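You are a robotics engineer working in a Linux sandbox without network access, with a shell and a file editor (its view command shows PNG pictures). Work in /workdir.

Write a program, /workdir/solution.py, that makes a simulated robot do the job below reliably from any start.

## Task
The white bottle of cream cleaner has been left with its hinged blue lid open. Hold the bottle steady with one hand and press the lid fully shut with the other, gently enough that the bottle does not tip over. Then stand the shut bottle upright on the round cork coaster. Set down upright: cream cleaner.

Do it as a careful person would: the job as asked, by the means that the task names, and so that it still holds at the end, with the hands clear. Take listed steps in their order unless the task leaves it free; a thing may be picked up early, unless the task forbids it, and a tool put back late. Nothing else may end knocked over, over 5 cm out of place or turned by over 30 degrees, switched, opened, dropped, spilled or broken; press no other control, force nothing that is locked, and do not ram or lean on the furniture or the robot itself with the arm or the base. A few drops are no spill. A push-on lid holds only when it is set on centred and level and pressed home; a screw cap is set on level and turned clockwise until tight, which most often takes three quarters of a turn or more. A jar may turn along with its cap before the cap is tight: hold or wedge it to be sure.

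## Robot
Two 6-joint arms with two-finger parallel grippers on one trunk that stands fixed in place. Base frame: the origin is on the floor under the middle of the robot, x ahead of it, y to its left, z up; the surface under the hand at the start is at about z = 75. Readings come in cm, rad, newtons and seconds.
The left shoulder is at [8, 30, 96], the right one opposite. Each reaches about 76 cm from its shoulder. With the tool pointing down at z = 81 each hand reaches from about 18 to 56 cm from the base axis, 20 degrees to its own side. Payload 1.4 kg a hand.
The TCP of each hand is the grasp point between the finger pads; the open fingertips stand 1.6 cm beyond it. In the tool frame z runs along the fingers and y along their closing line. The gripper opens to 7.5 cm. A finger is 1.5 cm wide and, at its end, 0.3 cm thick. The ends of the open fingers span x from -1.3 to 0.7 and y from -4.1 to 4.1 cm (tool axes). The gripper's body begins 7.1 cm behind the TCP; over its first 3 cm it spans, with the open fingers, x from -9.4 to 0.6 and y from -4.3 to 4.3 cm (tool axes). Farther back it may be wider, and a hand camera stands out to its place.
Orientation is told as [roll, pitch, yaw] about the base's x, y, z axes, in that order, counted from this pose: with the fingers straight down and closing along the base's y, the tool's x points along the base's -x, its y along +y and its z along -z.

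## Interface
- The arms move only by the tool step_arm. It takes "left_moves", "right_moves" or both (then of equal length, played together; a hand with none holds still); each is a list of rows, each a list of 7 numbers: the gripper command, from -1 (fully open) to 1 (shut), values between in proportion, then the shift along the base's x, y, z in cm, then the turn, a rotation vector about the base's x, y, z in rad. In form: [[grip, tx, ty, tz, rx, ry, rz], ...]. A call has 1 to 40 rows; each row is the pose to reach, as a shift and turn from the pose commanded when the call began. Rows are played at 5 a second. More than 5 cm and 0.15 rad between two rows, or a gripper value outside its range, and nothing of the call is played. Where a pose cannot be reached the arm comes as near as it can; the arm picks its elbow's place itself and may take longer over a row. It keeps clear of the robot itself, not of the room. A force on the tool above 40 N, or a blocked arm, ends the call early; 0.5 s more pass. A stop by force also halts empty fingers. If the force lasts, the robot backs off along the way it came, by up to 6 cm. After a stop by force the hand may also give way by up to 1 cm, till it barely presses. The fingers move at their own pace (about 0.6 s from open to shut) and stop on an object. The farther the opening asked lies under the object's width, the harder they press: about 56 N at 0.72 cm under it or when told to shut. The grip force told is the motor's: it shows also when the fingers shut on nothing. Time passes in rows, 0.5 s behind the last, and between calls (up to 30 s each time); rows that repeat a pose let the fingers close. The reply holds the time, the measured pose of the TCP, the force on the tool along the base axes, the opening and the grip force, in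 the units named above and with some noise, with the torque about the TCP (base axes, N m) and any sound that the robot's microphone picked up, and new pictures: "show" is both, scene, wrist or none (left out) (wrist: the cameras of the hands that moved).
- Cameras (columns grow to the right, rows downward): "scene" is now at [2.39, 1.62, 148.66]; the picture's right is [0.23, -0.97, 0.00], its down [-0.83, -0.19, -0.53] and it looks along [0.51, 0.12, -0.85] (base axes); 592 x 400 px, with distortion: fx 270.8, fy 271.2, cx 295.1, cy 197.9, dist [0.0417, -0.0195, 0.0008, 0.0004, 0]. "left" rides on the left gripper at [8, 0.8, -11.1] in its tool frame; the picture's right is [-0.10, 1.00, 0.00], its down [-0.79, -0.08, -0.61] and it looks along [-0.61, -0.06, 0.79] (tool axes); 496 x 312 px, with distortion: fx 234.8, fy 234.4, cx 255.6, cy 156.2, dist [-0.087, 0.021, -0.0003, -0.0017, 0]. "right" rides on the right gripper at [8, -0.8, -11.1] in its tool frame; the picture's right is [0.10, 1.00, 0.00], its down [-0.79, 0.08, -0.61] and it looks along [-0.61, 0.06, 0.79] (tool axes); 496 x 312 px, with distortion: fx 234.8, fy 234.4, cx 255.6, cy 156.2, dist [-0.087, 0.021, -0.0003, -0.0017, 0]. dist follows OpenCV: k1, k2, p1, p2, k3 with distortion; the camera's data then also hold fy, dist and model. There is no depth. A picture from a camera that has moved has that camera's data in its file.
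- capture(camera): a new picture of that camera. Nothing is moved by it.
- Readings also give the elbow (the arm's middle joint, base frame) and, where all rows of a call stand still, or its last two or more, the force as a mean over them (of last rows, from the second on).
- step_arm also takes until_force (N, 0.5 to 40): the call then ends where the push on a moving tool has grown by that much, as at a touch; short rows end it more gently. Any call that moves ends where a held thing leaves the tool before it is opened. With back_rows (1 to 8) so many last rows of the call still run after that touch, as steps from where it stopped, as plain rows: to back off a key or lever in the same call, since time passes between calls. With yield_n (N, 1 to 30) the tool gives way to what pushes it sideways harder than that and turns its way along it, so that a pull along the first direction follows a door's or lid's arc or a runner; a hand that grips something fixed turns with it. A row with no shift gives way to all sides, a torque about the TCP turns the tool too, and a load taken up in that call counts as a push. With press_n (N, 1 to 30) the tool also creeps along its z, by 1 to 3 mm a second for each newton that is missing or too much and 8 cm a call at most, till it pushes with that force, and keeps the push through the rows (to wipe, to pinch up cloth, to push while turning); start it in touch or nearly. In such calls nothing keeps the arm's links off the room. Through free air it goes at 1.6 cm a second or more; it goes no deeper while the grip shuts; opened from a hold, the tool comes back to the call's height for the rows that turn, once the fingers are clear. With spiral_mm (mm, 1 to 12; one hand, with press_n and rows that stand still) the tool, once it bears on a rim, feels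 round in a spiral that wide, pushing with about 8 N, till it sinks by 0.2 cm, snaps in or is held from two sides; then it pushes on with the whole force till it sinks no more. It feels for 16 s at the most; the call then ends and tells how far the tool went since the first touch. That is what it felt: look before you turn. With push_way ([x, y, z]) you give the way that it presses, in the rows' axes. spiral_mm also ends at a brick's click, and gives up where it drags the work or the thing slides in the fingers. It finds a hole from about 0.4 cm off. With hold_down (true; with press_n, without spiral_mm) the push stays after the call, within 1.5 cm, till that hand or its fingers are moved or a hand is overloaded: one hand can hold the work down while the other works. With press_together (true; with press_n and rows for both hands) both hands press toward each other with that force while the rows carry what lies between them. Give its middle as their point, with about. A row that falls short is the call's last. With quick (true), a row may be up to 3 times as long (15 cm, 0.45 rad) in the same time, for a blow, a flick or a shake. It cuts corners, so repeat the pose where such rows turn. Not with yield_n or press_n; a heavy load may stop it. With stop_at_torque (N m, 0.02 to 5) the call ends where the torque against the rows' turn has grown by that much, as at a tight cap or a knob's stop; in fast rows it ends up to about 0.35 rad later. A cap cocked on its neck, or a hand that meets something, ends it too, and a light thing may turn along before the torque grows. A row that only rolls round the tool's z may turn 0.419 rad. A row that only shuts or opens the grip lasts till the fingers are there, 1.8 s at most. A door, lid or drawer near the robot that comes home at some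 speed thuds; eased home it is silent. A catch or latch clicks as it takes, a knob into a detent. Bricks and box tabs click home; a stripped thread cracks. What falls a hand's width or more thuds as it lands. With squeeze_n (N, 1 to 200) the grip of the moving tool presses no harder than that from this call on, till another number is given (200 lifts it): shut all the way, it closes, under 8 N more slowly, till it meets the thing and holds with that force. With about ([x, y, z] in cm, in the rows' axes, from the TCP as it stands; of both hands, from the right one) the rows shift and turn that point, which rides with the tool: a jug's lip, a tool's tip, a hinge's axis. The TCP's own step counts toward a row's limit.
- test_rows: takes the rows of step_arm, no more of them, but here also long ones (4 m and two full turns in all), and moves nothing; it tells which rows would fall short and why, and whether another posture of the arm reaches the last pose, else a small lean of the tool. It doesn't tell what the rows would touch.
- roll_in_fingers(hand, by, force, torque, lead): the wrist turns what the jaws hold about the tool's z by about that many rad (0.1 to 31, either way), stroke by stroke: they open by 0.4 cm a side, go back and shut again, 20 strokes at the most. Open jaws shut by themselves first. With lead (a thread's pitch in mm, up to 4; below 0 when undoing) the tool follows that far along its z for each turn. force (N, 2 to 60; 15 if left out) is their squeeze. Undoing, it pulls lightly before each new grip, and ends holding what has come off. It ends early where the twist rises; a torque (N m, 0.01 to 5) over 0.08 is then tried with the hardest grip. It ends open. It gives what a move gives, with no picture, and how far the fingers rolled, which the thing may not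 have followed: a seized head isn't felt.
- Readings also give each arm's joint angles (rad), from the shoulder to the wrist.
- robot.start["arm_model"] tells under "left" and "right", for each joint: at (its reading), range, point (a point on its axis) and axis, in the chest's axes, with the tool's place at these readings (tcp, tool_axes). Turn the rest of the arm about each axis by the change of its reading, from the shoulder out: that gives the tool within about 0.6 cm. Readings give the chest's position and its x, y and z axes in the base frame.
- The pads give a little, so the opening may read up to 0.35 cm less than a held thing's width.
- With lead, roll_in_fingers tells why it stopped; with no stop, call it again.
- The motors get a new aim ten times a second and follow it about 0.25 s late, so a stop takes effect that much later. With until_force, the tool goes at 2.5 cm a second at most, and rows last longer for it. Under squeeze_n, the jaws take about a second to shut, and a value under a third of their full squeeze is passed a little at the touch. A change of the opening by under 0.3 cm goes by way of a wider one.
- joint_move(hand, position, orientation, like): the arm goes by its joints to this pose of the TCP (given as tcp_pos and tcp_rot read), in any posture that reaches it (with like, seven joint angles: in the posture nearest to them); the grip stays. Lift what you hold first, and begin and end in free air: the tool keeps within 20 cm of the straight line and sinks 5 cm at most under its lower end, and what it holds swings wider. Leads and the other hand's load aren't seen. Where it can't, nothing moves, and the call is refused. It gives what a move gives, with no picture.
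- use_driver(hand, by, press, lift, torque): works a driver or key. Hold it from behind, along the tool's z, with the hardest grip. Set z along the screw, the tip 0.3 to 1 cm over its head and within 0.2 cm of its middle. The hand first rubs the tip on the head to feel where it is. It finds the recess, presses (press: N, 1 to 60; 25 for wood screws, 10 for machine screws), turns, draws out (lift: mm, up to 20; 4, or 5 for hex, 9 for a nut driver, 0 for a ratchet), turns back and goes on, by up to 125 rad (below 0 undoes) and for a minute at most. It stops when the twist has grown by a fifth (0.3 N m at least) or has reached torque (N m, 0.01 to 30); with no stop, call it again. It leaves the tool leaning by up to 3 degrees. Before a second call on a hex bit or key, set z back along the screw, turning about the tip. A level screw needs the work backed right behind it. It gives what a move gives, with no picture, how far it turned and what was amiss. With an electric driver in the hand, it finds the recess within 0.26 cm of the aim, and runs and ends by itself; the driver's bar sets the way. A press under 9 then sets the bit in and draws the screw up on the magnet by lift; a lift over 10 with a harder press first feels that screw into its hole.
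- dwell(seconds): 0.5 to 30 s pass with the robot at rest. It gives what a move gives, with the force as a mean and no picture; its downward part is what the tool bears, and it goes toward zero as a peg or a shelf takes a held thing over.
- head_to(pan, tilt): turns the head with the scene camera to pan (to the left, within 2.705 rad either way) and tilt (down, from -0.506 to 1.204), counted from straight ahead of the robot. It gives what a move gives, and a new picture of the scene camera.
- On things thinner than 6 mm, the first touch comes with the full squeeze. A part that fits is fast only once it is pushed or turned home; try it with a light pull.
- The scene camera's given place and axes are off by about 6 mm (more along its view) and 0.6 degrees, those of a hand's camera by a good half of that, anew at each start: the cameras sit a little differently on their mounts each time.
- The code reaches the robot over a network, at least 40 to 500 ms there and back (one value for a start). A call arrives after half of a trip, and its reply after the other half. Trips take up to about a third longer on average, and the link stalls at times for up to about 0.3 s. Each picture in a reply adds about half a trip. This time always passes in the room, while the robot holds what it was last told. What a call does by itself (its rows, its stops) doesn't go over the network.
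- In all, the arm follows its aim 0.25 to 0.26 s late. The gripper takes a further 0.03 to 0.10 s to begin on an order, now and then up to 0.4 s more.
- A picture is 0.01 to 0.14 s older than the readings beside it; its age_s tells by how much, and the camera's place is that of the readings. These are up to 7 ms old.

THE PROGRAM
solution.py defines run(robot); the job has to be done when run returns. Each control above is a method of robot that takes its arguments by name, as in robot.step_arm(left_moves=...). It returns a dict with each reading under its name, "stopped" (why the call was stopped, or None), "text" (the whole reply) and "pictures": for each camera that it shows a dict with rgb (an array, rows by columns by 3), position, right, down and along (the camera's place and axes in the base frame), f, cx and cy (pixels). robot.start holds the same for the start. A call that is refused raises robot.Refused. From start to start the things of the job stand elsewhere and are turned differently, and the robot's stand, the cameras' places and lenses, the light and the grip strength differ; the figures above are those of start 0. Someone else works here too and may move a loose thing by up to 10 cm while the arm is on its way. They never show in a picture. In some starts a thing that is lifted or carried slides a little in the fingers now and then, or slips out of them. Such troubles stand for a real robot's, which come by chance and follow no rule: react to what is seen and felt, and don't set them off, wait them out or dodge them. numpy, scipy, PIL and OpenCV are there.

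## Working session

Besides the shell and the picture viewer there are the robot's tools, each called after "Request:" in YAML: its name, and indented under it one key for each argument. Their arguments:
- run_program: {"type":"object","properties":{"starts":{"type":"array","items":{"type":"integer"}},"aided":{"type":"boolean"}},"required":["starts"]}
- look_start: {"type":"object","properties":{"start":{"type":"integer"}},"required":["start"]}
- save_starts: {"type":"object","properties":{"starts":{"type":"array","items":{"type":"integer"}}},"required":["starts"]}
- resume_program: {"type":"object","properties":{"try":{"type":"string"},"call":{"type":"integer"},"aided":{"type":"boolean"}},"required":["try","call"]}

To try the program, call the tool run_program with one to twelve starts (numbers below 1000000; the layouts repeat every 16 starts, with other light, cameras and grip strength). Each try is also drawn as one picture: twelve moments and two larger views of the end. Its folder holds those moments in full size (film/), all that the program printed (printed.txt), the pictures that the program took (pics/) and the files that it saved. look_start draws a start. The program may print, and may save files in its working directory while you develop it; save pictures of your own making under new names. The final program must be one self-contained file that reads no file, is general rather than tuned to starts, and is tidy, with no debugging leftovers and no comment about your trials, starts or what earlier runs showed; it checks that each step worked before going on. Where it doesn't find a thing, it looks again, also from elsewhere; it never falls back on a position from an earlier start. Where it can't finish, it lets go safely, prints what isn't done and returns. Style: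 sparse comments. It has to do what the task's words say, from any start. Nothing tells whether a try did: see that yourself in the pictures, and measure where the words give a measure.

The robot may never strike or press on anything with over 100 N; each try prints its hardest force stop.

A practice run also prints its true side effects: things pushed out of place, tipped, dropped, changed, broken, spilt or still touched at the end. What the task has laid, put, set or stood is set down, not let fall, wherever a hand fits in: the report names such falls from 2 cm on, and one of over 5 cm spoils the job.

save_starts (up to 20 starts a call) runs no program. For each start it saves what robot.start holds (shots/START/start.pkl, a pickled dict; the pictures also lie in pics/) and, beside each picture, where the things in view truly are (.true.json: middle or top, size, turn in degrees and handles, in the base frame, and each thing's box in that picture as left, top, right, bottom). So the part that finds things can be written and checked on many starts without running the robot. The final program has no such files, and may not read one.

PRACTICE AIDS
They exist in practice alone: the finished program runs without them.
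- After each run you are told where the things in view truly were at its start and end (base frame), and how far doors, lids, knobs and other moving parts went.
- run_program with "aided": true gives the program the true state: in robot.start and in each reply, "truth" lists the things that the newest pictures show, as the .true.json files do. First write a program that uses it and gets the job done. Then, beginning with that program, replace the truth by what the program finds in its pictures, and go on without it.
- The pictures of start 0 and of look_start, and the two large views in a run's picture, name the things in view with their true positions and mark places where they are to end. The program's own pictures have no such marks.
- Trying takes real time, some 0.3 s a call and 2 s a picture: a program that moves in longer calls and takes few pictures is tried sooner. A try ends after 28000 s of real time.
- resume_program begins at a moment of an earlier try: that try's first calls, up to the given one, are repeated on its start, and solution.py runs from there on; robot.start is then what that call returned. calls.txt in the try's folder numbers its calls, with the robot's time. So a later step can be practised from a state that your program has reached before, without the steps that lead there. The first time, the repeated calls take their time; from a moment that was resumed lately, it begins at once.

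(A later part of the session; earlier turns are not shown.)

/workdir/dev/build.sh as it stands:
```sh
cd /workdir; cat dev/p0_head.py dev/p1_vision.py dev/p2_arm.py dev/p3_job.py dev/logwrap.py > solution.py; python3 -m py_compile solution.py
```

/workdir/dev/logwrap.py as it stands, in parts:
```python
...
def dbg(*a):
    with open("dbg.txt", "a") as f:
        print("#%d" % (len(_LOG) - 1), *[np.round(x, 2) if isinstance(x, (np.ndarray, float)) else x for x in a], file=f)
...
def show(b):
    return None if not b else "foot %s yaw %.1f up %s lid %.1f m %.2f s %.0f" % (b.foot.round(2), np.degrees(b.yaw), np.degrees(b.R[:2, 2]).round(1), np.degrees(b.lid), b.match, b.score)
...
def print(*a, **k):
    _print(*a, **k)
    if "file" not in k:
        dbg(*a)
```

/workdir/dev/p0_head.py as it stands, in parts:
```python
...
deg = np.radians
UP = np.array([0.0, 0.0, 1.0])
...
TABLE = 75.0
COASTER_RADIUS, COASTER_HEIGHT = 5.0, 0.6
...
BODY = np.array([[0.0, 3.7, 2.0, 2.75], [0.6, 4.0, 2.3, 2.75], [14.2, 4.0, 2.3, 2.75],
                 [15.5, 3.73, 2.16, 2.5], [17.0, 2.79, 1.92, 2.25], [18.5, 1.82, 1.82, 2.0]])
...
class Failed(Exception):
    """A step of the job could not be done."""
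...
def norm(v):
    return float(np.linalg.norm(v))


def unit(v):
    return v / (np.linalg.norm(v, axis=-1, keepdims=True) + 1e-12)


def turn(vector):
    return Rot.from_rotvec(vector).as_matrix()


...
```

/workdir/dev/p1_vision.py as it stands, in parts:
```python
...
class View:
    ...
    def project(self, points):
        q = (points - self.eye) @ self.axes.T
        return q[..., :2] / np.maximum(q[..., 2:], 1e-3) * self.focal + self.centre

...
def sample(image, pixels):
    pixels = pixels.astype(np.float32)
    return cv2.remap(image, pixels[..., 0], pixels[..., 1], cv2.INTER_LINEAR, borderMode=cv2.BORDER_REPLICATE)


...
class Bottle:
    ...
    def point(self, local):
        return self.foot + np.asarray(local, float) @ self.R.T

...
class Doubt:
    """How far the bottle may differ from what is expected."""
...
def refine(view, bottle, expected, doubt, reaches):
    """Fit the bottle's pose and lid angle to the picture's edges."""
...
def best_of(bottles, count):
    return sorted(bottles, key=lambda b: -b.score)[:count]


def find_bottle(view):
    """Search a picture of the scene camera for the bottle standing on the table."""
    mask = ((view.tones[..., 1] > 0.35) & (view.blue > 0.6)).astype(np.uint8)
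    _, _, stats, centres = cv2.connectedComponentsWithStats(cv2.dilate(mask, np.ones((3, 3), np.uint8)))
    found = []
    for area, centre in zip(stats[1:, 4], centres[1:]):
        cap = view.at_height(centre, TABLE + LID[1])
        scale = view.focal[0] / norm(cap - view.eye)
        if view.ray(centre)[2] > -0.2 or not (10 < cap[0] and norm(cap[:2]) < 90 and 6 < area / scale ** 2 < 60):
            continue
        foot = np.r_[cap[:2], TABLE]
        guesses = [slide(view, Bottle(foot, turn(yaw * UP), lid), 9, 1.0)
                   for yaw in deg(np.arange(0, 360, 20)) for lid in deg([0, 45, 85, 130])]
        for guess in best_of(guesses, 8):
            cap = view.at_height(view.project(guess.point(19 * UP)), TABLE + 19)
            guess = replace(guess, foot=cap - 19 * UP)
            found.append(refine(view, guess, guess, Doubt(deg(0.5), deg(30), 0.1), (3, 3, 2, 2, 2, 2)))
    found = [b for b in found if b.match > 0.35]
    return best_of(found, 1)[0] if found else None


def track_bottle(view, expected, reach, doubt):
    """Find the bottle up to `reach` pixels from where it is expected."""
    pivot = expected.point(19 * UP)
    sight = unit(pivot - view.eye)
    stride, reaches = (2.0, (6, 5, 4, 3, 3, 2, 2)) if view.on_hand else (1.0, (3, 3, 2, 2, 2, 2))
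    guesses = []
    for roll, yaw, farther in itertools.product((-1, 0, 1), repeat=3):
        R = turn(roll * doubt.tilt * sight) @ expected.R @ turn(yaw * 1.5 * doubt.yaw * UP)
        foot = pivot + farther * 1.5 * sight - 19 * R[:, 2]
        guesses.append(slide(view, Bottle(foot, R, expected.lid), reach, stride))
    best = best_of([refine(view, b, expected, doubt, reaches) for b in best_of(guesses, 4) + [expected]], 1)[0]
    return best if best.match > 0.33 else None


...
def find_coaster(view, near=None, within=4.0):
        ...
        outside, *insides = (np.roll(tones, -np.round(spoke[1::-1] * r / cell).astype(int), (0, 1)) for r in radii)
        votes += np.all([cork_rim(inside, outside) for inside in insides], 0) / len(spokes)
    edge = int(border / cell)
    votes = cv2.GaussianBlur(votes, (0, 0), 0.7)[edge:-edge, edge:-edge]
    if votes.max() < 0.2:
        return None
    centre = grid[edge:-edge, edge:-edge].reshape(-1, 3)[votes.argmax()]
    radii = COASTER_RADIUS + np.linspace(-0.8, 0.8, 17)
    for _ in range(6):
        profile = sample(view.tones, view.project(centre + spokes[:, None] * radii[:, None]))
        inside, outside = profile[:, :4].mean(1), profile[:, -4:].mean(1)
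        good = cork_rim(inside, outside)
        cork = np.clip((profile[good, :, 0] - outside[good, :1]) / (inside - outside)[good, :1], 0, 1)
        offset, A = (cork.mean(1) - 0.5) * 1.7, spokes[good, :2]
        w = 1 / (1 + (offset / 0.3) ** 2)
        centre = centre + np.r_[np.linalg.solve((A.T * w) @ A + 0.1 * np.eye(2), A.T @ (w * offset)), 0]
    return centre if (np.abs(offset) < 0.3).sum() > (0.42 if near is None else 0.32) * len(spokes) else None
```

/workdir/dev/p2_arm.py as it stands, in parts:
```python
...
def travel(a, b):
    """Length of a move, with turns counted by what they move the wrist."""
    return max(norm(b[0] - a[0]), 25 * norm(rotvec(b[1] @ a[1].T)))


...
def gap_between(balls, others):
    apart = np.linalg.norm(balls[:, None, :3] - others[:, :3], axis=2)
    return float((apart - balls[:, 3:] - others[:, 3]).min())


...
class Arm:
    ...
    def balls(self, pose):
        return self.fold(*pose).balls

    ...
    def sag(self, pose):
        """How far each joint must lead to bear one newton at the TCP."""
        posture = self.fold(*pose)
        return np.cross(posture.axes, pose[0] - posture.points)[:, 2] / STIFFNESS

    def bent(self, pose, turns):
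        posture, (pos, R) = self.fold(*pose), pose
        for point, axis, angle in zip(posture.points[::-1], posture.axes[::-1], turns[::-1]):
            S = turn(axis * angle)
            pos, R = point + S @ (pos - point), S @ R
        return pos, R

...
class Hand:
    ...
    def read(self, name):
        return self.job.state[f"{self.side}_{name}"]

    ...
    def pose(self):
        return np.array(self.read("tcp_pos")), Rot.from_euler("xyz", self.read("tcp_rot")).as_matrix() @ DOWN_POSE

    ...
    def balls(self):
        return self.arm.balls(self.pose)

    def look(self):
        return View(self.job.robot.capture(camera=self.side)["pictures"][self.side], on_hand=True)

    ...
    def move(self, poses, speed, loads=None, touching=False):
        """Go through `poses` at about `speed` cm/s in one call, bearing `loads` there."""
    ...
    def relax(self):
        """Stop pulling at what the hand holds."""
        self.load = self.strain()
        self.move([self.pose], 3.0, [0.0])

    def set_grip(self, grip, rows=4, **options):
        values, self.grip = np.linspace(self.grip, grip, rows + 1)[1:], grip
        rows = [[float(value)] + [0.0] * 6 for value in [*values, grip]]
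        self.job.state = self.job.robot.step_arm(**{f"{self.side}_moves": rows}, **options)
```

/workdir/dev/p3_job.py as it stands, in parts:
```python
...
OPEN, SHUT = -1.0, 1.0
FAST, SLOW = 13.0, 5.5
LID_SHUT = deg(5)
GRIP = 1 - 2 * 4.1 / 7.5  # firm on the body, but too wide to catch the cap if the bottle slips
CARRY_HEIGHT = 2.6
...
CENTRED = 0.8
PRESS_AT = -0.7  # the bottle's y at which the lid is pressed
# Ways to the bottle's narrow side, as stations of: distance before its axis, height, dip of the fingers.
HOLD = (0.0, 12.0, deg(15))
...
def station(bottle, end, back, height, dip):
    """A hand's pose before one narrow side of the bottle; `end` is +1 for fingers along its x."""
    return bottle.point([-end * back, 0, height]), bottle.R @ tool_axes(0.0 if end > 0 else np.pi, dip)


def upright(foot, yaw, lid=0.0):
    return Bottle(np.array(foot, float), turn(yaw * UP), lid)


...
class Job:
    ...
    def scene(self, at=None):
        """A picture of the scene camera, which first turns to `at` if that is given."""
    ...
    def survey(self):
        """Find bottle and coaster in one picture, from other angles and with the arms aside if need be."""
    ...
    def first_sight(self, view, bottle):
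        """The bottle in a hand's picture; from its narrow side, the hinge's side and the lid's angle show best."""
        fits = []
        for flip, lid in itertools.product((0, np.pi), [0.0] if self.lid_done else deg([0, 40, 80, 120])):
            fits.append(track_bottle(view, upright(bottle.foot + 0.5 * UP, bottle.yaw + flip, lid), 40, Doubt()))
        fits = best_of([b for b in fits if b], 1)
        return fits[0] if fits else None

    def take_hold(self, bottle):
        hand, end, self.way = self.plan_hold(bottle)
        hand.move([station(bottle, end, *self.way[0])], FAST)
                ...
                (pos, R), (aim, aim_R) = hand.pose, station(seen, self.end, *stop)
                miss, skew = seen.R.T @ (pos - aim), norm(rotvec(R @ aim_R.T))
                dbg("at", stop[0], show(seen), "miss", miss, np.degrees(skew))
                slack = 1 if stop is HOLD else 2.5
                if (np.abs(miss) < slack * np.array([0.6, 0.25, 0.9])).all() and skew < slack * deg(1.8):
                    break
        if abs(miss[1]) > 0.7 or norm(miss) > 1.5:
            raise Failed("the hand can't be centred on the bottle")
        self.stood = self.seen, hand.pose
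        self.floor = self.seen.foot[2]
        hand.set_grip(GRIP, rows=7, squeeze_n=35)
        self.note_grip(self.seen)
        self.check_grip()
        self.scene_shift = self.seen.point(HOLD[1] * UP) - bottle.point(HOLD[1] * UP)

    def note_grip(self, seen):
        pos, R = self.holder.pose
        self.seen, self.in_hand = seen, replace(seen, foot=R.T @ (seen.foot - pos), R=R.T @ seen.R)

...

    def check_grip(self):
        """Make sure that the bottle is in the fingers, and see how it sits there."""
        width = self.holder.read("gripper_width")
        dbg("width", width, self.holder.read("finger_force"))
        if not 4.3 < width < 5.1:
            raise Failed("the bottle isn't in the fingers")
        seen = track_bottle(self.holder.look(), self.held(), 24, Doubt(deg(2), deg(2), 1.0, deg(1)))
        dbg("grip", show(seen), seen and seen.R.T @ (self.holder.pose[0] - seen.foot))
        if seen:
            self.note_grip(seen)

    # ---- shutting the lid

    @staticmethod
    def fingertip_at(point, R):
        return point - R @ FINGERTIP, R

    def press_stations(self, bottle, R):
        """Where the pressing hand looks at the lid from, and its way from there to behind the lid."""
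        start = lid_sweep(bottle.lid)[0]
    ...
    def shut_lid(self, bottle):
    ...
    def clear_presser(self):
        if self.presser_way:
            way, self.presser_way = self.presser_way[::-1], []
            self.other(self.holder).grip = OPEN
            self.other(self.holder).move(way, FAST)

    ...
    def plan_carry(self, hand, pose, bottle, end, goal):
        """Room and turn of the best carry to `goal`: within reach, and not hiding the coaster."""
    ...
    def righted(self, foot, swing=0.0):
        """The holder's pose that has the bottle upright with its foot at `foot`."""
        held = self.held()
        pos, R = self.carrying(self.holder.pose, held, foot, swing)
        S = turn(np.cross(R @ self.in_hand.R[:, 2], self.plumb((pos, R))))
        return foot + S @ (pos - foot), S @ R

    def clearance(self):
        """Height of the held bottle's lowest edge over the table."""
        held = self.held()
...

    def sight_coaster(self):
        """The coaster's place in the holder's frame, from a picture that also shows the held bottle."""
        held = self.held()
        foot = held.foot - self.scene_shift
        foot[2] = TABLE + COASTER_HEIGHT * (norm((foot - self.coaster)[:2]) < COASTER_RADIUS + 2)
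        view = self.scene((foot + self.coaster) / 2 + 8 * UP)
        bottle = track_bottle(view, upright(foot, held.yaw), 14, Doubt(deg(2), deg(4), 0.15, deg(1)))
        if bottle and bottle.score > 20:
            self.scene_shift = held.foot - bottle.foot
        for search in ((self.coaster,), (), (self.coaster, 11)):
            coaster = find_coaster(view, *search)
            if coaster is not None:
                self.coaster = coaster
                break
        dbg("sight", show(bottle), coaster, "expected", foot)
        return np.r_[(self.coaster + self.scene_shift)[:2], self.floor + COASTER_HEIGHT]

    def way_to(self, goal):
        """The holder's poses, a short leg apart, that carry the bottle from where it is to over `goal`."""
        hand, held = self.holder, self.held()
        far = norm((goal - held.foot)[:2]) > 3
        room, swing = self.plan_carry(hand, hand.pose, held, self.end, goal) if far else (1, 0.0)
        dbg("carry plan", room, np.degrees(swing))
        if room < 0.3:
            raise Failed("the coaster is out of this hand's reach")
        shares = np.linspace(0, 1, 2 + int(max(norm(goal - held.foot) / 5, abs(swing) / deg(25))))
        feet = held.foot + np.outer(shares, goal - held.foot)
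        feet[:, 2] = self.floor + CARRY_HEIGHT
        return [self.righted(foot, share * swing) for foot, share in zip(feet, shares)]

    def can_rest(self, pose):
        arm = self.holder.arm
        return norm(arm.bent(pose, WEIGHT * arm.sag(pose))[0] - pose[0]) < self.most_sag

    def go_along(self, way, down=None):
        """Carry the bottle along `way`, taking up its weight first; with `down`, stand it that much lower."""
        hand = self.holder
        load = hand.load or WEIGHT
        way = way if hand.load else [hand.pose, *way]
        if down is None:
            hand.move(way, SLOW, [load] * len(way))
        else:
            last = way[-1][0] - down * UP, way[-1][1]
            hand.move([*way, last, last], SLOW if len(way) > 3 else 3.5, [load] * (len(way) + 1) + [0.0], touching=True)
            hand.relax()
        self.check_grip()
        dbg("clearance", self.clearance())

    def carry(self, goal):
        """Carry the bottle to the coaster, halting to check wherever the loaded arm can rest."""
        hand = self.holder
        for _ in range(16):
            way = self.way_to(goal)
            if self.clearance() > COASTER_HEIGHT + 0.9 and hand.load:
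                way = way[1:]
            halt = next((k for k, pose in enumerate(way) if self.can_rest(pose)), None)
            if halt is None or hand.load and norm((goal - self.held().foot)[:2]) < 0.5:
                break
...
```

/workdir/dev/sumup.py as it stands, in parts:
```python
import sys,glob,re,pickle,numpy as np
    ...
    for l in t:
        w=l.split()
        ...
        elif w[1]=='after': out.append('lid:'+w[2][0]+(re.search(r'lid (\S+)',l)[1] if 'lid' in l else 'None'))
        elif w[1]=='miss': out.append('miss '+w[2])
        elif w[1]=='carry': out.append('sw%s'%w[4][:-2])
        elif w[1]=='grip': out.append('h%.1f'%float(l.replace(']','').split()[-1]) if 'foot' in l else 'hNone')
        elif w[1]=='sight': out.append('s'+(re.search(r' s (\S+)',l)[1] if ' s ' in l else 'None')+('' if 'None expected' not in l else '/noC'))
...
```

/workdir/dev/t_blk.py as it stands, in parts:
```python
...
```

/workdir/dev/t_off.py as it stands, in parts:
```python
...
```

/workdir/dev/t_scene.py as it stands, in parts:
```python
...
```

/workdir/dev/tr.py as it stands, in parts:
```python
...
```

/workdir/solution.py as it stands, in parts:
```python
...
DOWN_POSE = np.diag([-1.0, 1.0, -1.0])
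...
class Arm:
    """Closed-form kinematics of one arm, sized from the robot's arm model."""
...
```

View /workdir/pics/s.png

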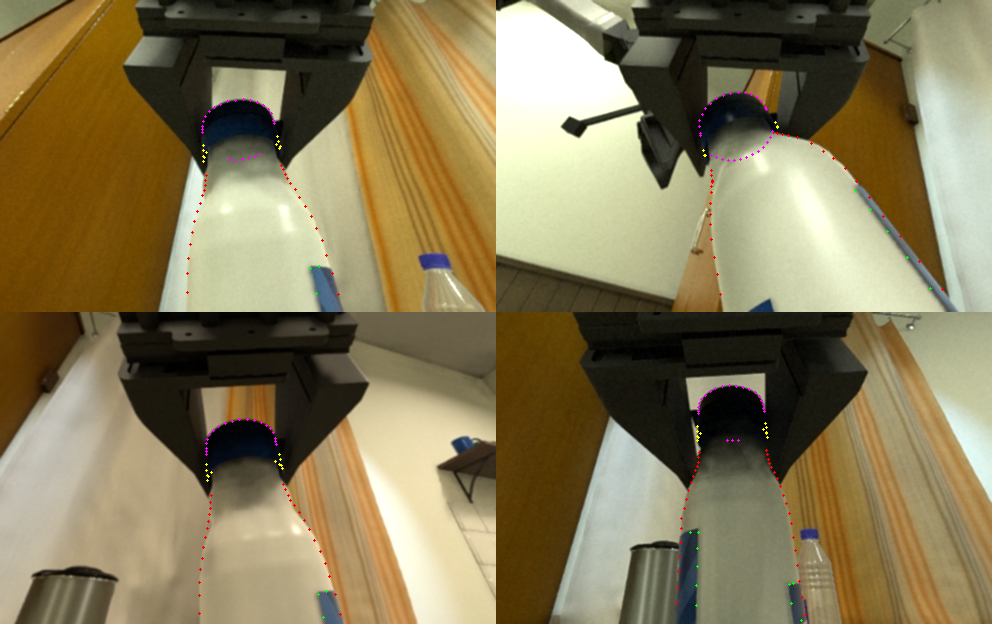

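```bash
cd /workdir && python - <<'EOF'
s=open('dev/p1_vision.py').read()
s=s.replace('''    for _ in range(6):
        profile = sample(view.tones, view.project(centre + spokes[:, None] * radii[:, None]))
''','''    # On the near side, the outline is the coaster's lower edge.
    ring = spokes[:, None] * radii[:, None] - COASTER_HEIGHT * (spokes @ (view.eye - centre) > 0)[:, None, None] * UP
    for _ in range(6):
        profile = sample(view.tones, view.project(centre + ring))
''')
open('dev/p1_vision.py','w').write(s)
EOF
python dev/t_scene.py; python dev/t_off.py 019 | sed 's/.*survey/survey/'; sh dev/build.sh
for r in 005_start0 006_start0 007_start1 007_start2 007_start3 007_start6 007_start7 007_start12; do echo $r floor $(cat runs/$r/printed.txt runs/$r/dbg.txt 2>/dev/null | grep -m1 " grip " | grep -o 'foot \[[^]]*\]'); python dev/t_blk.py runs/$r | sort -k6,6 -n -r | cut -c9-120 | sed 's/\[.*F/F/' | head -3; done
```

```text
36
[-1.32 -1.8  -1.46 -1.68 -0.4  -0.43 -3.71  0.51  0.06]
[ 0.11 -0.11  0.07 -0.1  -0.05  0.01 -0.27  0.73  0.08]
[1.38 1.09 1.37 1.18 0.32 0.42 1.27 0.95 0.12]
[0.75 0.73 0.8  0.71 0.17 0.19 1.05 0.12 0.01]
survey err [ 0.08 -0.01]
survey err [0.19 0.17]
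survey err [-0.04  0.05]
survey err [0.18 0.04]
survey err [0.07 0.04]
survey err [-0.1  -0.15]
survey err [-0.14  0.03]
survey err [0.13 0.02]
005_start0 floor foot [46.12 0.8 76.28]
l  34 9 err 5.82 rot 0.182 F [5.7, -3.8, -12.1] dt   []
l  37 2 err 5.55 rot 0.183 F [1.7, -1.7, -4.6] dt 1.5  []
l  59 8 err 5.32 rot 0.168 F [-4.3, 0.2, -3.7] dt   []
006_start0 floor foot [46.05 0.54 76.33]
l  35 3 err 8.02 rot 0.240 F [0.8, 0.0, -9.7] dt   []
l  33 6 err 7.78 rot 0.227 F [0.6, 0.1, -11.3] dt 1.8  []
l  37 6 err 7.57 rot 0.233 F [3.8, -4.6, -8.8] dt   []
007_start1 floor foot [40.31 -8.06 76.65]
l  37 20 err 9.75 rot 0.240 F [-4.2, 6.0, 19.2] dt 4.7  []
r  62 12 err 6.91 rot 0.214 F [1.7, 3.0, -6.5] dt   []
r  64 12 err 6.44 rot 0.195 F [-4.6, -1.4, -4.3] dt   []
007_start2 floor foot [49.29 -1.4 74.99]
l  31 6 err 8.06 rot 0.230 F [2.2, -0.9, -10.9] dt 1.9  []
l  33 4 err 7.95 rot 0.238 F [6.1, -5.5, -11.4] dt   []
l  35 8 err 7.81 rot 0.237 F [3.7, -3.9, -9.5] dt   []
007_start3 floor foot [ 46.89 -11.19 74.88]
l  32 4 err 8.68 rot 0.230 F [0.6, 0.2, -9.6] dt   []
l  30 6 err 8.38 rot 0.224 F [1.0, -0.5, -9.4] dt 2.0  []
l  34 6 err 7.15 rot 0.218 F [6.9, -5.2, -9.2] dt   []
007_start6 floor foot [45.15 -0.17 77.56]
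r  38 12 err 8.77 rot 0.237 F [-3.4, -2.8, 11.0] dt 3.1  []
r  36 6 err 8.01 rot 0.212 F [-0.4, -0.1, -0.7] dt  STOP ['stopped i
r  30 6 err 6.86 rot 0.201 F [-0.2, -0.2, -10.3] dt 1.8  []
007_start7 floor foot [43.38 -4.92 73.43]
r  41 2 err 8.74 rot 0.243 F [3.4, 2.4, -7.0] dt 1.2  []
r  38 7 err 7.87 rot 0.220 F [-6.4, -4.4, -4.9] dt   []
r  36 7 err 7.75 rot 0.225 F [-5.1, -3.4, -4.5] dt   []
007_start12 floor foot [54.52 -4.85 76.81]
r  28 6 err 10.02 rot 0.258 F [0.0, -0.4, -0.7] dt 2.3 STOP ['stoppe
r  31 4 err 7.22 rot 0.221 F [4.9, 2.8, 4.7] dt 1.4  []
r  30 9 err 6.92 rot 0.204 F [-7.7, -3.0, 8.4] dt 2.5  []
```

```bash
cd /workdir && python - <<'EOF'
s=open('dev/p3_job.py').read()
a=s.index('GRIP = 1 - 2');b=s.index('PRESS_AT =')
s=s[:a]+'''GRIP = 1 - 2 * 4.1 / 7.5  # firm on the body, yet too wide to catch the cap should the bottle slip
WEIGHT = 6.6  # of the full bottle, N
CARRY_HEIGHT = 2.5
LEG = 4.0
MOST_SAG = 8.3  # an arm that rests much farther under its command counts as blocked
BESIDE_COASTER = COASTER_RADIUS + 5
'''+s[b:]
a=s.index('        self.stood = self.seen, hand.pose');b=s.index('    def note_grip')
s=s[:a]+'''        self.stood, self.floor = (self.seen, hand.pose), self.seen.foot[2]
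        self.scene_shift = self.seen.point(HOLD[1] * UP) - bottle.point(HOLD[1] * UP)
        hand.set_grip(GRIP, rows=7, squeeze_n=35)
        self.width = hand.read("gripper_width")
        if not 4.3 < self.width < 5.1:
            raise Failed("the fingers have missed the bottle")
        self.note_grip(self.seen)
        self.check_grip()

'''+s[b:]
a=s.index('    def check_grip(self');b=s.index('    # ---- shutting the lid')
s=s[:a]+'''    def check_grip(self, rise=0.0):
        """Make sure that the bottle is still gripped, and see how it sits; without its weight, the hand rises."""
        dbg("width", self.holder.read("gripper_width"), self.holder.read("finger_force"), "rise", rise)
        if abs(self.holder.read("gripper_width") - self.width) > 0.17 or rise > 2.5:
            self.in_hand = None
            raise Failed("the bottle has slipped")
        seen = track_bottle(self.holder.look(), self.held(), 24, Doubt(deg(2), deg(2), 1.0, deg(1)))
        dbg("grip", show(seen), seen and seen.R.T @ (self.holder.pose[0] - seen.foot))
        self.note_grip(seen or self.held())

'''+s[b:]
s=s.replace('''        foot[2] = TABLE + COASTER_HEIGHT * (norm((foot - self.coaster)[:2]) < COASTER_RADIUS + 2)
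        view = self.scene((foot + self.coaster) / 2 + 8 * UP)
        bottle = track_bottle(view, upright(foot, held.yaw), 14, Doubt(deg(2), deg(4), 0.15, deg(1)))
''','''        on_coaster = apart(foot, self.coaster) < COASTER_RADIUS + 2
        foot[2] = TABLE + (self.clearance() - 0.5 if self.holder.load else on_coaster * COASTER_HEIGHT)
        view = self.scene((foot + self.coaster) / 2 + 8 * UP)
        bottle = track_bottle(view, upright(foot, held.yaw), 14, Doubt(deg(2), deg(4), 0.2, deg(1)))
''')
a=s.index('    def way_to(self')
s=s[:a]+'''    def way_to(self, goal):
        """The holder's poses, a leg apart, from over where the bottle is to over `goal`."""
        hand, held = self.holder, self.held()
        distance = apart(goal, held.foot)
        room, swing = self.plan_carry(hand, hand.pose, held, self.end, goal) if distance > 3 else (1, 0.0)
        dbg("carry plan", room, np.degrees(swing), distance)
        if room < 0.3:
            raise Failed(f"the coaster is out of the {hand.side} hand's reach")
        shares = np.linspace(0, 1, 2 + int(max(distance / LEG, abs(swing) / deg(25))))
        feet = held.foot + np.outer(shares, goal - held.foot)
        feet[:, 2] = self.floor + CARRY_HEIGHT
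        return [self.righted(foot, share * swing) for foot, share in zip(feet, shares)]

    def can_pause(self, pose):
        """Whether the loaded arm may rest here; friction adds to its sag, and so does what its readings miss."""
        arm = self.holder.arm
        return 1.3 * norm(arm.bent(pose, WEIGHT * arm.sag(pose))[0] - pose[0]) + self.floor - TABLE < self.most_sag

    def carry(self, way, stand_at=None):
        """Take the bottle along `way`; it ends in the air, or standing at the height `stand_at`."""
        hand, load = self.holder, self.holder.load or WEIGHT
        way = way if hand.load else [hand.pose, *way]
        loads = [load] * len(way)
        if stand_at is not None:
            way += 2 * [(way[-1][0] + (stand_at - self.floor - CARRY_HEIGHT) * UP, way[-1][1])]
            loads += [load, 0.0]
        try:
            hand.move(way, 4.0, loads, touching=stand_at is not None)
        except Failed as stop:
            if "blocked" not in str(stop):
                self.in_hand = None
                raise
            # The command was reset to the pose in the air, and the bottle has sunk back onto the table.
            hand.aim, self.most_sag = way[-1], -np.inf
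            dbg("Trouble: blocked")
        rise = hand.pose[0][2] - way[-1][0][2]
        if not hand.load or rise > 2.5:
            hand.relax()
        self.check_grip(rise)
        dbg("clearance", self.clearance())

    def deliver(self):
        """Carry the bottle low and in short legs, till it is seen standing in the coaster's middle."""
        hand, tolerance, goal = self.holder, 0.6, None
        self.check_grip()
        for _ in range(30):
            if not hand.load or apart(goal, self.held().foot) < 2:
                goal = self.sight_coaster()
            miss = apart(goal, self.held().foot)
            dbg("miss", miss, float(hand.load))
            if not hand.load and miss < tolerance:
                return
            slid = -self.in_hand.foot @ self.in_hand.R[:, 2] > HOLD[1] + 2.3
            if slid and not hand.load and miss > BESIDE_COASTER - 1:
                raise Failed("the bottle has slid too far in the fingers")
            way = self.way_to(goal)
            first = int(hand.load > 0 and self.clearance() > COASTER_HEIGHT + 1.1)
            pauses = [k for k in range(first, min(len(way), 3)) if self.can_pause(way[k])]
            step = miss / (len(way) - 1)
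            stop = int(min(2.3 * LEG, miss - BESIDE_COASTER) / (step + 1e-3))
            if pauses and not slid and not (hand.load and miss < 2):
                self.carry(way[first:pauses[0] + 1])
            elif stop > 0:
                self.carry(way[first:stop + 1], stand_at=self.floor)
            else:
                self.carry(way[first:], stand_at=goal[2])
                tolerance += 0.2
        raise Failed("the bottle doesn't come to stand in the coaster's middle")

    # ---- letting go

    def plumbed(self, bottle, foot):
        return replace(bottle, foot=foot, R=turn(np.cross(bottle.R[:, 2], self.plumb(self.holder.pose))) @ bottle.R)

    def find_slipped(self):
        """The bottle with its top between the fingers, and its foot anywhere on the way from where it last was."""
        (pos, R), view, fits = self.holder.pose, self.holder.look(), []
        plumb = self.plumb((pos, R))
        under = pos - (pos[2] - self.floor) * plumb
        for foot in np.linspace(np.r_[self.seen.foot[:2], self.floor], under, 2 + int(1.2 * apart(self.seen.foot, under))):
            z = unit(pos - foot)
            y = unit(np.cross(z, self.end * R[:, 2]))
            guess = Bottle(foot + BODY[0, 2] * norm(z - plumb) * UP, np.column_stack([np.cross(y, z), y, z]), 0.0)
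            fits.append(track_bottle(view, guess, 40, Doubt(deg(5), deg(4), 1.0, deg(1))))
        return best_fit(fits), self.plumbed(guess, under)

    def right_slipped(self):
        """A bottle that has slipped may lean on the fingers: bring its top back over its foot."""
        hand = self.holder
        for _ in range(4):
            seen, assumed = self.find_slipped()
            dbg("slipped", show(seen), np.degrees(self.plumb(hand.pose)[:2]))
            self.seen = self.plumbed(seen, np.r_[seen.foot[:2], self.floor]) if seen else assumed
            if not seen or norm(seen.R[:, 2] - self.seen.R[:, 2]) < deg(3.5):
                return
            pos, R = hand.pose
            hand.move([(self.seen.point(seen.R.T @ (pos - seen.foot)), R)], 2.5)

    def let_go(self):
        hand = self.holder
        if self.in_hand and hand.load:
            self.carry(self.way_to(self.stood[0].foot), stand_at=self.floor)
        if self.in_hand:
            self.seen, self.in_hand = self.plumbed(self.held(), self.held().foot), None
        else:
            hand.relax()
            self.right_slipped()
        hand.set_grip(OPEN, rows=8)
        self.seen = track_bottle(hand.look(), self.seen, 40, Doubt(deg(3), deg(3), 0.7, deg(1))) or self.seen
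        dbg("released", show(self.seen), np.degrees(self.plumb(hand.pose)[:2]))

    def withdraw(self):
        """From wherever the job stands: set the bottle down, let go of it and take both hands home."""
        hand = self.holder
        if hand:
            self.clear_presser()
            if hand.grip != OPEN:
                self.let_go()
            back, _, height = self.seen.R.T @ (hand.pose[0] - self.seen.foot) * [-self.end, 1, 1]
            way = [station(self.seen, self.end, b, max(h, height), dip) for b, h, dip in self.way[::-1] if b > back + 2]
            if way:
                hand.move(way, SLOW)
            self.holder = None
        for hand in self.hands:
            if travel(hand.pose, hand.home) > 3:
                hand.move([(np.r_[hand.pose[0][:2], max(hand.pose[0][2], hand.home[0][2] - 3)], hand.pose[1]), hand.home], FAST)

    def attempt(self):
        """One round of the job; True when there was nothing left to do."""
        bottle = self.survey()
        if self.lid_done and apart(bottle.foot, self.coaster) < 1.8:
            return True
        self.take_hold(bottle)
        if not self.lid_done:
            self.shut_lid(bottle)
        self.deliver()
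        return False


def run(robot):
    job = Job(robot)
    for _ in range(7):
        try:
            job.withdraw()
            if job.attempt():
                print("Done: the lid is shut and the bottle stands on the coaster.")
                return
        except (Failed, robot.Refused) as trouble:
            print("Trouble:", trouble)
    job.withdraw()
'''
s=s.replace('''        fits = best_of([b for b in fits if b], 1)
        return fits[0] if fits else None
''','''        return best_fit(fits)
''')
s=s.replace('''            fits = best_of([b for b in fits if b], 1)
            dbg("after", clicked, fits and show(fits[0]))
            lid = fits[0] if fits else lid
            self.lid_done = lid.lid < (2.5 if clicked else 1) * LID_SHUT if fits else clicked
''','''            seen = best_fit(fits)
            dbg("after", clicked, show(seen))
            lid = seen or lid
            self.lid_done = lid.lid < (2.5 if clicked else 1) * LID_SHUT if seen else clicked
''')
open('dev/p3_job.py','w').write(s)
s=open('dev/p1_vision.py').read()
s=s.replace('''def find_bottle(view):''','''def best_fit(bottles):
    return max(filter(None, bottles), key=lambda b: b.score, default=None)


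def find_bottle(view):''')
s=s.replace('''    found = [b for b in found if b.match > 0.35]
    return best_of(found, 1)[0] if found else None
''','''    return best_fit(b for b in found if b.match > 0.35)
''')
s=s.replace('''    best = best_of([refine(view, b, expected, doubt, reaches) for b in best_of(guesses, 4) + [expected]], 1)[0]
''','''    best = best_fit(refine(view, b, expected, doubt, reaches) for b in best_of(guesses, 4) + [expected])
''')
open('dev/p1_vision.py','w').write(s)
s=open('dev/p0_head.py').read()
s=s.replace('''def unit(v):''','''def apart(a, b):
    """Distance over the table."""
    return norm(a[:2] - b[:2])


def unit(v):''')
open('dev/p0_head.py','w').write(s)
s=open('dev/p2_arm.py').read()
s=s.replace('''    apart = np.linalg.norm(balls[:, None, :3] - others[:, :3], axis=2)
    return float((apart - balls''','''    distances = np.linalg.norm(balls[:, None, :3] - others[:, :3], axis=2)
    return float((distances - balls''')
open('dev/p2_arm.py','w').write(s)
s=open('dev/sumup.py').read()
s=s.replace("out.append('miss '+w[2])","out.append('m%.1f%s'%(float(w[2]),'^' if float(w[3]) else '_'))").replace("        elif w[1]=='carry': out.append('sw%s'%w[4][:-2])\n","        elif w[1]=='slipped': out.append('lean'+(re.search(r'up (\\[.*?\\])',l)[1] if 'up' in l else 'None'))\n").replace("l[:110]","l[:100]")
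open('dev/sumup.py','w').write(s)
EOF
sh dev/build.sh && python -c "import solution"
```

```text
(no output)
```

Request:
run_program:
  starts: [9,14,6,12]
  aided: true

```text
start 9: the program ran to its end; ended at 99 s after 43 calls; force stops 0; side effects: none; picture: runs/020_start9/film.png
truly, at the start (base frame, cm): cream cleaner middle [50.6, -6.5, 85.3], turned 12.0 degrees; cream cleaner flip lid middle [50.2, -4.5, 97.7], turned to 80.0 degrees (shut 0.0, open 150.0); coaster top [42.0, 8.3, 75.6], turned 7.0 degrees; coaster middle [42.0, 8.3, 75.3], turned 7.0 degrees; mug middle [61.5, -40.0, 79.7], turned -125.0 degrees; sundries drawer middle [49.7, -45.2, 63.8], slid to 0.0 (shut 0.0, open 31.0); cutlery drawer middle [49.7, 13.5, 63.8], slid to 0.0 (shut 0.0, open 31.0); tea bag middle [62.5, -56.5, 76.1]; saucer middle [62.5, -56.5, 76.0], turned -90.0 degrees; face cloth middle [77.4, 39.3, 76.4], its own corners [[63.9, 34.6, 77.3], [64.1, 43.7, 77.3], [90.3, 43.6, 77.0], [90.0, 34.4, 76.7]], 36% lying open; white tray middle [77.6, 37.9, 75.8], turned -87.0 degrees; water bottle middle [82.4, -18.9, 85.4], turned 162.0 degrees; bottle cap middle [82.4, -18.9, 95.5], turned 162.0 degrees
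truly, at the end (base frame, cm): cream cleaner middle [42.4, 8.4, 85.8], turned 62.0 degrees; cream cleaner flip lid middle [42.4, 8.3, 96.6], turned to -0.0 degrees (shut 0.0, open 150.0); mug middle [61.5, -40.0, 79.7], turned -125.0 degrees; coaster middle [42.0, 8.4, 75.3], turned 7.0 degrees; sundries drawer middle [49.7, -45.2, 63.8], slid to 0.0 (shut 0.0, open 31.0); tea bag middle [62.5, -56.5, 76.1]; saucer middle [62.5, -56.5, 76.0], turned -90.0 degrees; cutlery drawer middle [49.7, 13.5, 63.8], slid to 0.0 (shut 0.0, open 31.0)
truly, parts that move: cream cleaner flip lid turns from 0 (shut) to 150 (open) degrees: 80 at the start, -0 to 80 on the way, -0 at the end; sundries drawer slides from 0 (shut) to 310 (open) mm: 0 at the start, 0 to 0 on the way, 0 at the end; cutlery drawer slides from 0 (shut) to 310 (open) mm: 0 at the start, 0 to 0 on the way, 0 at the end; kettle switch turns from 0 (shut) to 14 (open) degrees: 0 at the start, 0 to 0 on the way, 0 at the end
Done: the lid is shut and the bottle stands on the coaster.

start 14: the program ran to its end; ended at 132 s after 65 calls; force stops 0; side effects: none; picture: runs/020_start14/film.png
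truly, at the start (base frame, cm): cream cleaner middle [52.5, -5.8, 85.3], turned -11.0 degrees; cream cleaner flip lid middle [52.9, -3.8, 97.7], turned to 80.0 degrees (shut 0.0, open 150.0); coaster top [51.5, 20.2, 75.6], turned 63.0 degrees; coaster middle [51.5, 20.2, 75.3], turned 63.0 degrees; mug middle [66.5, -35.0, 79.7], turned -125.0 degrees; sundries drawer middle [54.7, -40.2, 63.8], slid to 0.0 (shut 0.0, open 31.0); cutlery drawer middle [54.7, 18.5, 63.8], slid to 0.0 (shut 0.0, open 31.0); tea bag middle [67.5, -51.5, 76.1]; saucer middle [67.5, -51.5, 76.0], turned -90.0 degrees
truly, at the end (base frame, cm): cream cleaner middle [51.1, 20.2, 85.8], turned -23.0 degrees; cream cleaner flip lid middle [51.1, 20.2, 96.6], turned to -0.0 degrees (shut 0.0, open 150.0); coaster middle [51.5, 20.2, 75.3], turned 63.0 degrees; mug middle [66.5, -35.0, 79.7], turned -125.0 degrees; sundries drawer middle [54.7, -40.2, 63.8], slid to 0.0 (shut 0.0, open 31.0); cutlery drawer middle [54.7, 18.5, 63.8], slid to 0.0 (shut 0.0, open 31.0); tea bag middle [67.5, -51.5, 76.1]; saucer middle [67.5, -51.5, 76.0], turned -90.0 degrees
truly, parts that move: cream cleaner flip lid turns from 0 (shut) to 150 (open) degrees: 80 at the start, -0 to 80 on the way, -0 at the end; sundries drawer slides from 0 (shut) to 310 (open) mm: 0 at the start, 0 to 0 on the way, 0 at the end; cutlery drawer slides from 0 (shut) to 310 (open) mm: 0 at the start, 0 to 0 on the way, 0 at the end
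Trouble: the left arm was stopped in row 17 (left hand): the held thing left the tool; the commanded pose is now the measured one
Done: the lid is shut and the bottle stands on the coaster.

start 6: the program ran to its end; ended at 88 s after 47 calls; force stops 0; side effects: none; picture: runs/020_start6/film.png
truly, at the start (base frame, cm): cream cleaner middle [46.6, -1.5, 85.3], turned 72.0 degrees; cream cleaner flip lid middle [44.7, -0.9, 97.7], turned to 80.0 degrees (shut 0.0, open 150.0); coaster top [51.4, 12.5, 75.6], turned -98.0 degrees; mug middle [61.5, -30.0, 79.7], turned -125.0 degrees; coaster middle [51.4, 12.5, 75.3], turned -98.0 degrees; sundries drawer middle [49.7, -35.2, 63.8], slid to 0.0 (shut 0.0, open 31.0); cutlery drawer middle [49.7, 23.5, 63.8], slid to 0.0 (shut 0.0, open 31.0); tea bag middle [62.5, -46.5, 76.1]; saucer middle [62.5, -46.5, 76.0], turned -90.0 degrees; sugar bowl lid middle [62.0, -63.5, 82.6], turned -90.0 degrees; sugar bowl middle [62.0, -63.5, 78.2], turned -90.0 degrees; white tray middle [77.6, 47.9, 75.8], turned -87.0 degrees; face cloth middle [77.4, 49.3, 76.4], its own corners [[63.9, 44.6, 77.3], [64.1, 53.7, 77.3], [90.3, 53.6, 77.0], [90.0, 44.4, 76.7]], 36% lying open
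truly, at the end (base frame, cm): cream cleaner middle [51.2, 12.7, 85.8], turned 70.0 degrees; cream cleaner flip lid middle [51.2, 12.7, 96.6], turned to -0.0 degrees (shut 0.0, open 150.0); mug middle [61.5, -30.0, 79.7], turned -125.0 degrees; coaster middle [51.4, 12.6, 75.3], turned -98.0 degrees; tea bag middle [62.5, -46.5, 76.1]; sundries drawer middle [49.7, -35.2, 63.8], slid to 0.0 (shut 0.0, open 31.0); saucer middle [62.5, -46.5, 76.0], turned -90.0 degrees; cutlery drawer middle [49.7, 23.5, 63.8], slid to 0.0 (shut 0.0, open 31.0); sugar bowl lid middle [62.0, -63.5, 82.6], turned -90.0 degrees
truly, parts that move: cream cleaner flip lid turns from 0 (shut) to 150 (open) degrees: 80 at the start, -0 to 80 on the way, -0 at the end; sundries drawer slides from 0 (shut) to 310 (open) mm: 0 at the start, 0 to 0 on the way, 0 at the end; cutlery drawer slides from 0 (shut) to 310 (open) mm: 0 at the start, 0 to 0 on the way, 0 at the end; kettle switch turns from 0 (shut) to 14 (open) degrees: 0 at the start, 0 to 0 on the way, 0 at the end
Done: the lid is shut and the bottle stands on the coaster.

start 12: the program ran to its end; ended at 77 s after 39 calls; force stops 0; side effects: none; picture: runs/020_start12/film.png
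truly, at the start (base frame, cm): cream cleaner middle [55.2, -6.3, 85.3], turned 25.0 degrees; cream cleaner flip lid middle [54.4, -4.5, 97.7], turned to 80.0 degrees (shut 0.0, open 150.0); coaster top [69.3, 3.0, 75.6], turned -137.0 degrees; mug middle [47.0, -40.0, 79.7], turned -170.0 degrees; tea bag middle [36.1, -52.3, 76.1]; sundries drawer middle [35.0, -35.3, 63.8], slid to 0.0 (shut 0.0, open 31.0); saucer middle [36.1, -52.3, 76.0], turned -135.0 degrees; water bottle middle [76.7, -39.8, 85.4], turned 117.0 degrees; bottle cap middle [76.7, -39.8, 95.5], turned 117.0 degrees; coaster middle [69.3, 3.0, 75.3], turned -137.0 degrees
truly, at the end (base frame, cm): cream cleaner middle [69.2, 2.6, 85.8], turned 30.0 degrees; cream cleaner flip lid middle [69.2, 2.6, 96.6], turned to -0.0 degrees (shut 0.0, open 150.0); coaster top [69.3, 3.0, 75.6], turned -137.0 degrees; mug middle [47.0, -40.0, 79.7], turned -170.0 degrees; tea bag middle [36.1, -52.3, 76.1]; saucer middle [36.1, -52.3, 76.0], turned -135.0 degrees; sundries drawer middle [35.0, -35.3, 63.8], slid to 0.0 (shut 0.0, open 31.0); sugar bowl lid middle [23.7, -64.0, 82.6], turned -135.0 degrees; sugar bowl middle [23.7, -64.0, 78.2], turned -135.0 degrees; bottle cap middle [76.7, -39.8, 95.5], turned 117.0 degrees; water bottle middle [76.7, -39.8, 85.4], turned 117.0 degrees
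truly, parts that move: cream cleaner flip lid turns from 0 (shut) to 150 (open) degrees: 80 at the start, -0 to 80 on the way, -0 at the end; sundries drawer slides from 0 (shut) to 310 (open) mm: 0 at the start, 0 to 0 on the way, 0 at the end; cutlery drawer slides from 0 (shut) to 310 (open) mm: 0 at the start, 0 to 0 on the way, 0 at the end
Done: the lid is shut and the bottle stands on the coaster.
```

```bash
cd /workdir && python dev/sumup.py 020; for s in 9 14; do echo == $s; sed -n '/after/,$p' runs/020_start$s/dbg.txt | grep -E "move err|slipped|clearance|width|Trouble|released" | cut -c1-150 | head -24; done; python dev/tr.py runs/020_start14 27 45
```

```text
020_start6 | R0 h11.8 h11.8 lid:T-1.3 h11.8 s44 m15.0_ h11.7 s51 m11.1_ h11.8 s53 m1.0_ h11.7 s49 m0.2_ Done:
020_start9 | R0 h12.4 h12.4 lid:T0.8 h12.4 sNone m16.6_ h12.4 sNone m12.8_ h12.5 s39 m1.5_ h12.5 s38 m0.1_ Done:
020_start12 | R0 h12.8 h12.8 lid:T-2.5 h12.8 s33 m17.0_ h12.8 s34 m10.0_ h12.8 sNone m0.3_ Done:
020_start14 | L0 h12.3 h12.3 lid:T0.7 h12.3 sNone/noC m26.0_ <<#29 Trouble: the left arm was stopped in row 17 (left hand): the held thing left the tool; the comma>> lean[4.3 7.7] lean[1.8 1. ] | L0 h12.2 h12.2 sNone/noC m25.9_ h12.2 s20/noC m18.5_ h12.2 s38/noC m10.9_ h12.2 s45 m0.4_ Done:
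== 9
#24 left move err [-0.05  0.16  0.58] [ 0.36 -0.52  0.08] load 0.0 0.35 lead 0.8 None
#24 width 4.45 32.6 rise 0.0
#27 right move err [-0.31  0.3   0.09] [ 0.28 -0.33  0.76] load 0.0 -0.54 lead 0.79 None
#28 right move err [-0.09 -0.01 -0.01] [ 0.11 -0.21 -0.01] load 0.0 -0.38 lead 0.72 None
#28 width 4.45 31.9 rise 0.09
#29 clearance 0.01
#31 right move err [-0.12  0.06  0.17] [ 0.33 -0.32  0.22] load 0.0 -0.42 lead 0.9 None
#32 right move err [-0.05  0.04  0.03] [ 0.1  -0.06  0.17] load 0.0 -0.11 lead 0.8 None
#32 width 4.45 32.4 rise 0.17
#33 clearance 0.71
#35 right move err [ 0.09 -0.    0.13] [ 0.3  -0.22 -0.44] load 0.0 -0.33 lead 0.92 None
#36 right move err [ 0.01 -0.02  0.01] [ 0.19  0.08 -0.3 ] load 0.0 -0.18 lead 0.77 None
#36 width 4.45 31.9 rise 0.13
#37 clearance 0.73
#40 released foot [42.3   9.75 77.02] yaw 59.6 up [-0. -2.] lid -0.0 m 0.65 s 33 [-0.65 -2.37]
#41 right move err [-0.07 -0.1  -0.28] [-0.34  0.25  0.3 ] load 0.0 0.2 lead 0.31 None
#42 right move err [0.16 0.   0.04] [-0.37  0.37 -0.13] load 0.0 0.3 lead 0.23 None
== 14
#26 right move err [0.13 0.03 0.63] [-1.   -1.15 -0.1 ] load 0.0 -0.45 lead 0.95 None
#26 width 4.48 31.2 rise 0.0
#29 Trouble: the left arm was stopped in row 17 (left hand): the held thing left the tool; the commanded pose is now the measured one
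#30 left move err [ 0.03  0.01 -0.06] [-0.09 -0.04 -0.16] load 0.0 -0.15 lead 0.76 None
#31 slipped foot [52.22 -6.1  75.23] yaw -13.8 up [4.3 7.7] lid -0.0 m 0.68 s 18 [1.17 0.1 ]
#32 left move err [ 0.14 -0.05  0.26] [ 0.3  -0.18  0.27] load 0.0 0.27 lead 0.55 None
#33 slipped foot [52.07 -6.44 75.06] yaw -13.3 up [1.8 1. ] lid 0.0 m 0.61 s 13 [1.11 0.05]
#35 released foot [52.35 -6.34 74.97] yaw -13.0 up [1.9 0.4] lid 0.1 m 0.71 s 17 [1.11 0.05]
#36 left move err [-0.09 -0.05 -0.37] [-0.07  0.21  0.19] load 0.0 -0.13 lead 0.48 None
#37 left move err [ 0.04 -0.1   0.04] [-0.08  0.31  0.21] load 0.0 0.37 lead 0.17 None
#39 left move err [-0.09 -0.04  0.11] [-0.08 -0.   -0.38] load 0.0 -0.02 lead 0.34 None
#41 left move err [ 0.06  0.11 -0.01] [ 0.07 -0.22 -0.11] load 0.0 -0.42 lead 0.33 None
#43 left move err [-0.01 -0.07  0.13] [-0.06 -0.1   0.43] load 0.0 0.12 lead 0.36 None
#45 width 4.48 31.0 rise 0.0
#46 width 4.48 31.0 rise 0.0
#49 left move err [-0.19 -0.   -0.11] [-0.02  0.06 -0.53] load 0.0 -0.24 lead 0.67 None
#50 left move err [-0.03  0.05 -0.02] [-0.12 -0.2  -0.16] load 0.0 -0.39 lead 0.74 None
#50 width 4.48 30.9 rise -0.11
#51 clearance -0.13
#53 left move err [-0.19  0.   -0.26] [ 0.05  0.23 -0.44] load 0.0 -0.14 lead 0.47 None
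#54 left move err [-0.08  0.02  0.  ] [-0.06 -0.16  0.11] load 0.0 -0.28 lead 0.71 None
#54 width 4.48 31.0 rise -0.26
#55 clearance -0.29
#57 left move err [-0.15  0.04 -0.37] [ 0.24  0.67 -0.26] load 0.0 0.42 lead 0.3 None
27 ['left'] [52.5, -5.8, 85.3] -11.0 tilt 0 [75.0, 95.5] lid -0.0 [52.5, -5.9, 96.0] coaster [51.5, 20.2, 75.3]
28 ['scene'] [52.5, -5.8, 85.3] -11.0 tilt 0 [75.0, 95.5] lid -0.0 [52.5, -5.9, 96.0] coaster None
31 ['left'] [52.7, -4.2, 85.4] -13.0 tilt 8 [74.9, 95.9] lid -0.0 [53.0, -2.8, 96.1] coaster None
33 ['left'] [52.3, -5.5, 85.3] -12.0 tilt 1 [75.0, 95.7] lid 0.2 [52.1, -5.4, 96.1] coaster None
35 ['left'] [52.4, -5.6, 85.3] -12.0 tilt 0 [75.0, 95.5] lid -0.0 [52.4, -5.7, 96.0] coaster None
38 ['scene'] [52.4, -5.6, 85.3] -12.0 tilt 0 [75.0, 95.5] lid -0.0 [52.4, -5.7, 96.0] coaster [51.5, 20.2, 75.3]
```

```bash
cd /workdir && grep -n "most_sag\|MOST_SAG" solution.py; grep -E "carry plan|miss" runs/020_start14/dbg.txt | tail -8 | cut -c1-100; python - <<'EOF'
import pickle
from solution import *
L=pickle.load(open('runs/020_start14/log.pkl','rb'));a=Arm(L[0][2],'left')
for k in (27,45,50,54,58):
    st=next(r for n,kw,r in L[k::-1] if 'left_tcp_pos' in r)
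    p=np.array(st['left_tcp_pos']),Rot.from_euler('xyz',st['left_tcp_rot']).as_matrix()@DOWN_POSE
    print(k,p[0],norm(a.bent(p,6.6*a.sag(p))[0]-p[0]))
EOF
```

```text
585:MOST_SAG = 8.3  # an arm that rests much farther under its command counts as blocked
624:        self.most_sag = MOST_SAG
908:        return 1.3 * norm(arm.bent(pose, WEIGHT * arm.sag(pose))[0] - pose[0]) + self.floor - TABLE < self.most_sag
925:            hand.aim, self.most_sag = way[-1], -np.inf
#44 at 0.0 foot [52.89 -6.06 74.88] yaw -11.0 up [0.8 0.1] lid -0.1 m 0.65 s 38 miss [0.01 0.09 0.09
#48 miss 25.87 0.0
#48 carry plan 5.8 -20.0 25.87
#52 miss 18.46 0.0
#52 carry plan 5.66 -10.0 18.46
#56 miss 10.95 0.0
#56 carry plan 5.57 0.0 10.95
#60 miss 0.37 0.0
27 [53.39 -6.   87.18] 6.820510435674433
45 [53.34 -5.92 87.13] 6.848192040035189
50 [52.98  1.55 86.97] 6.970425355573301
54 [52.59  8.94 86.83] 6.837798047391048
58 [52.15 20.01 87.32] 6.3086964613237475
```

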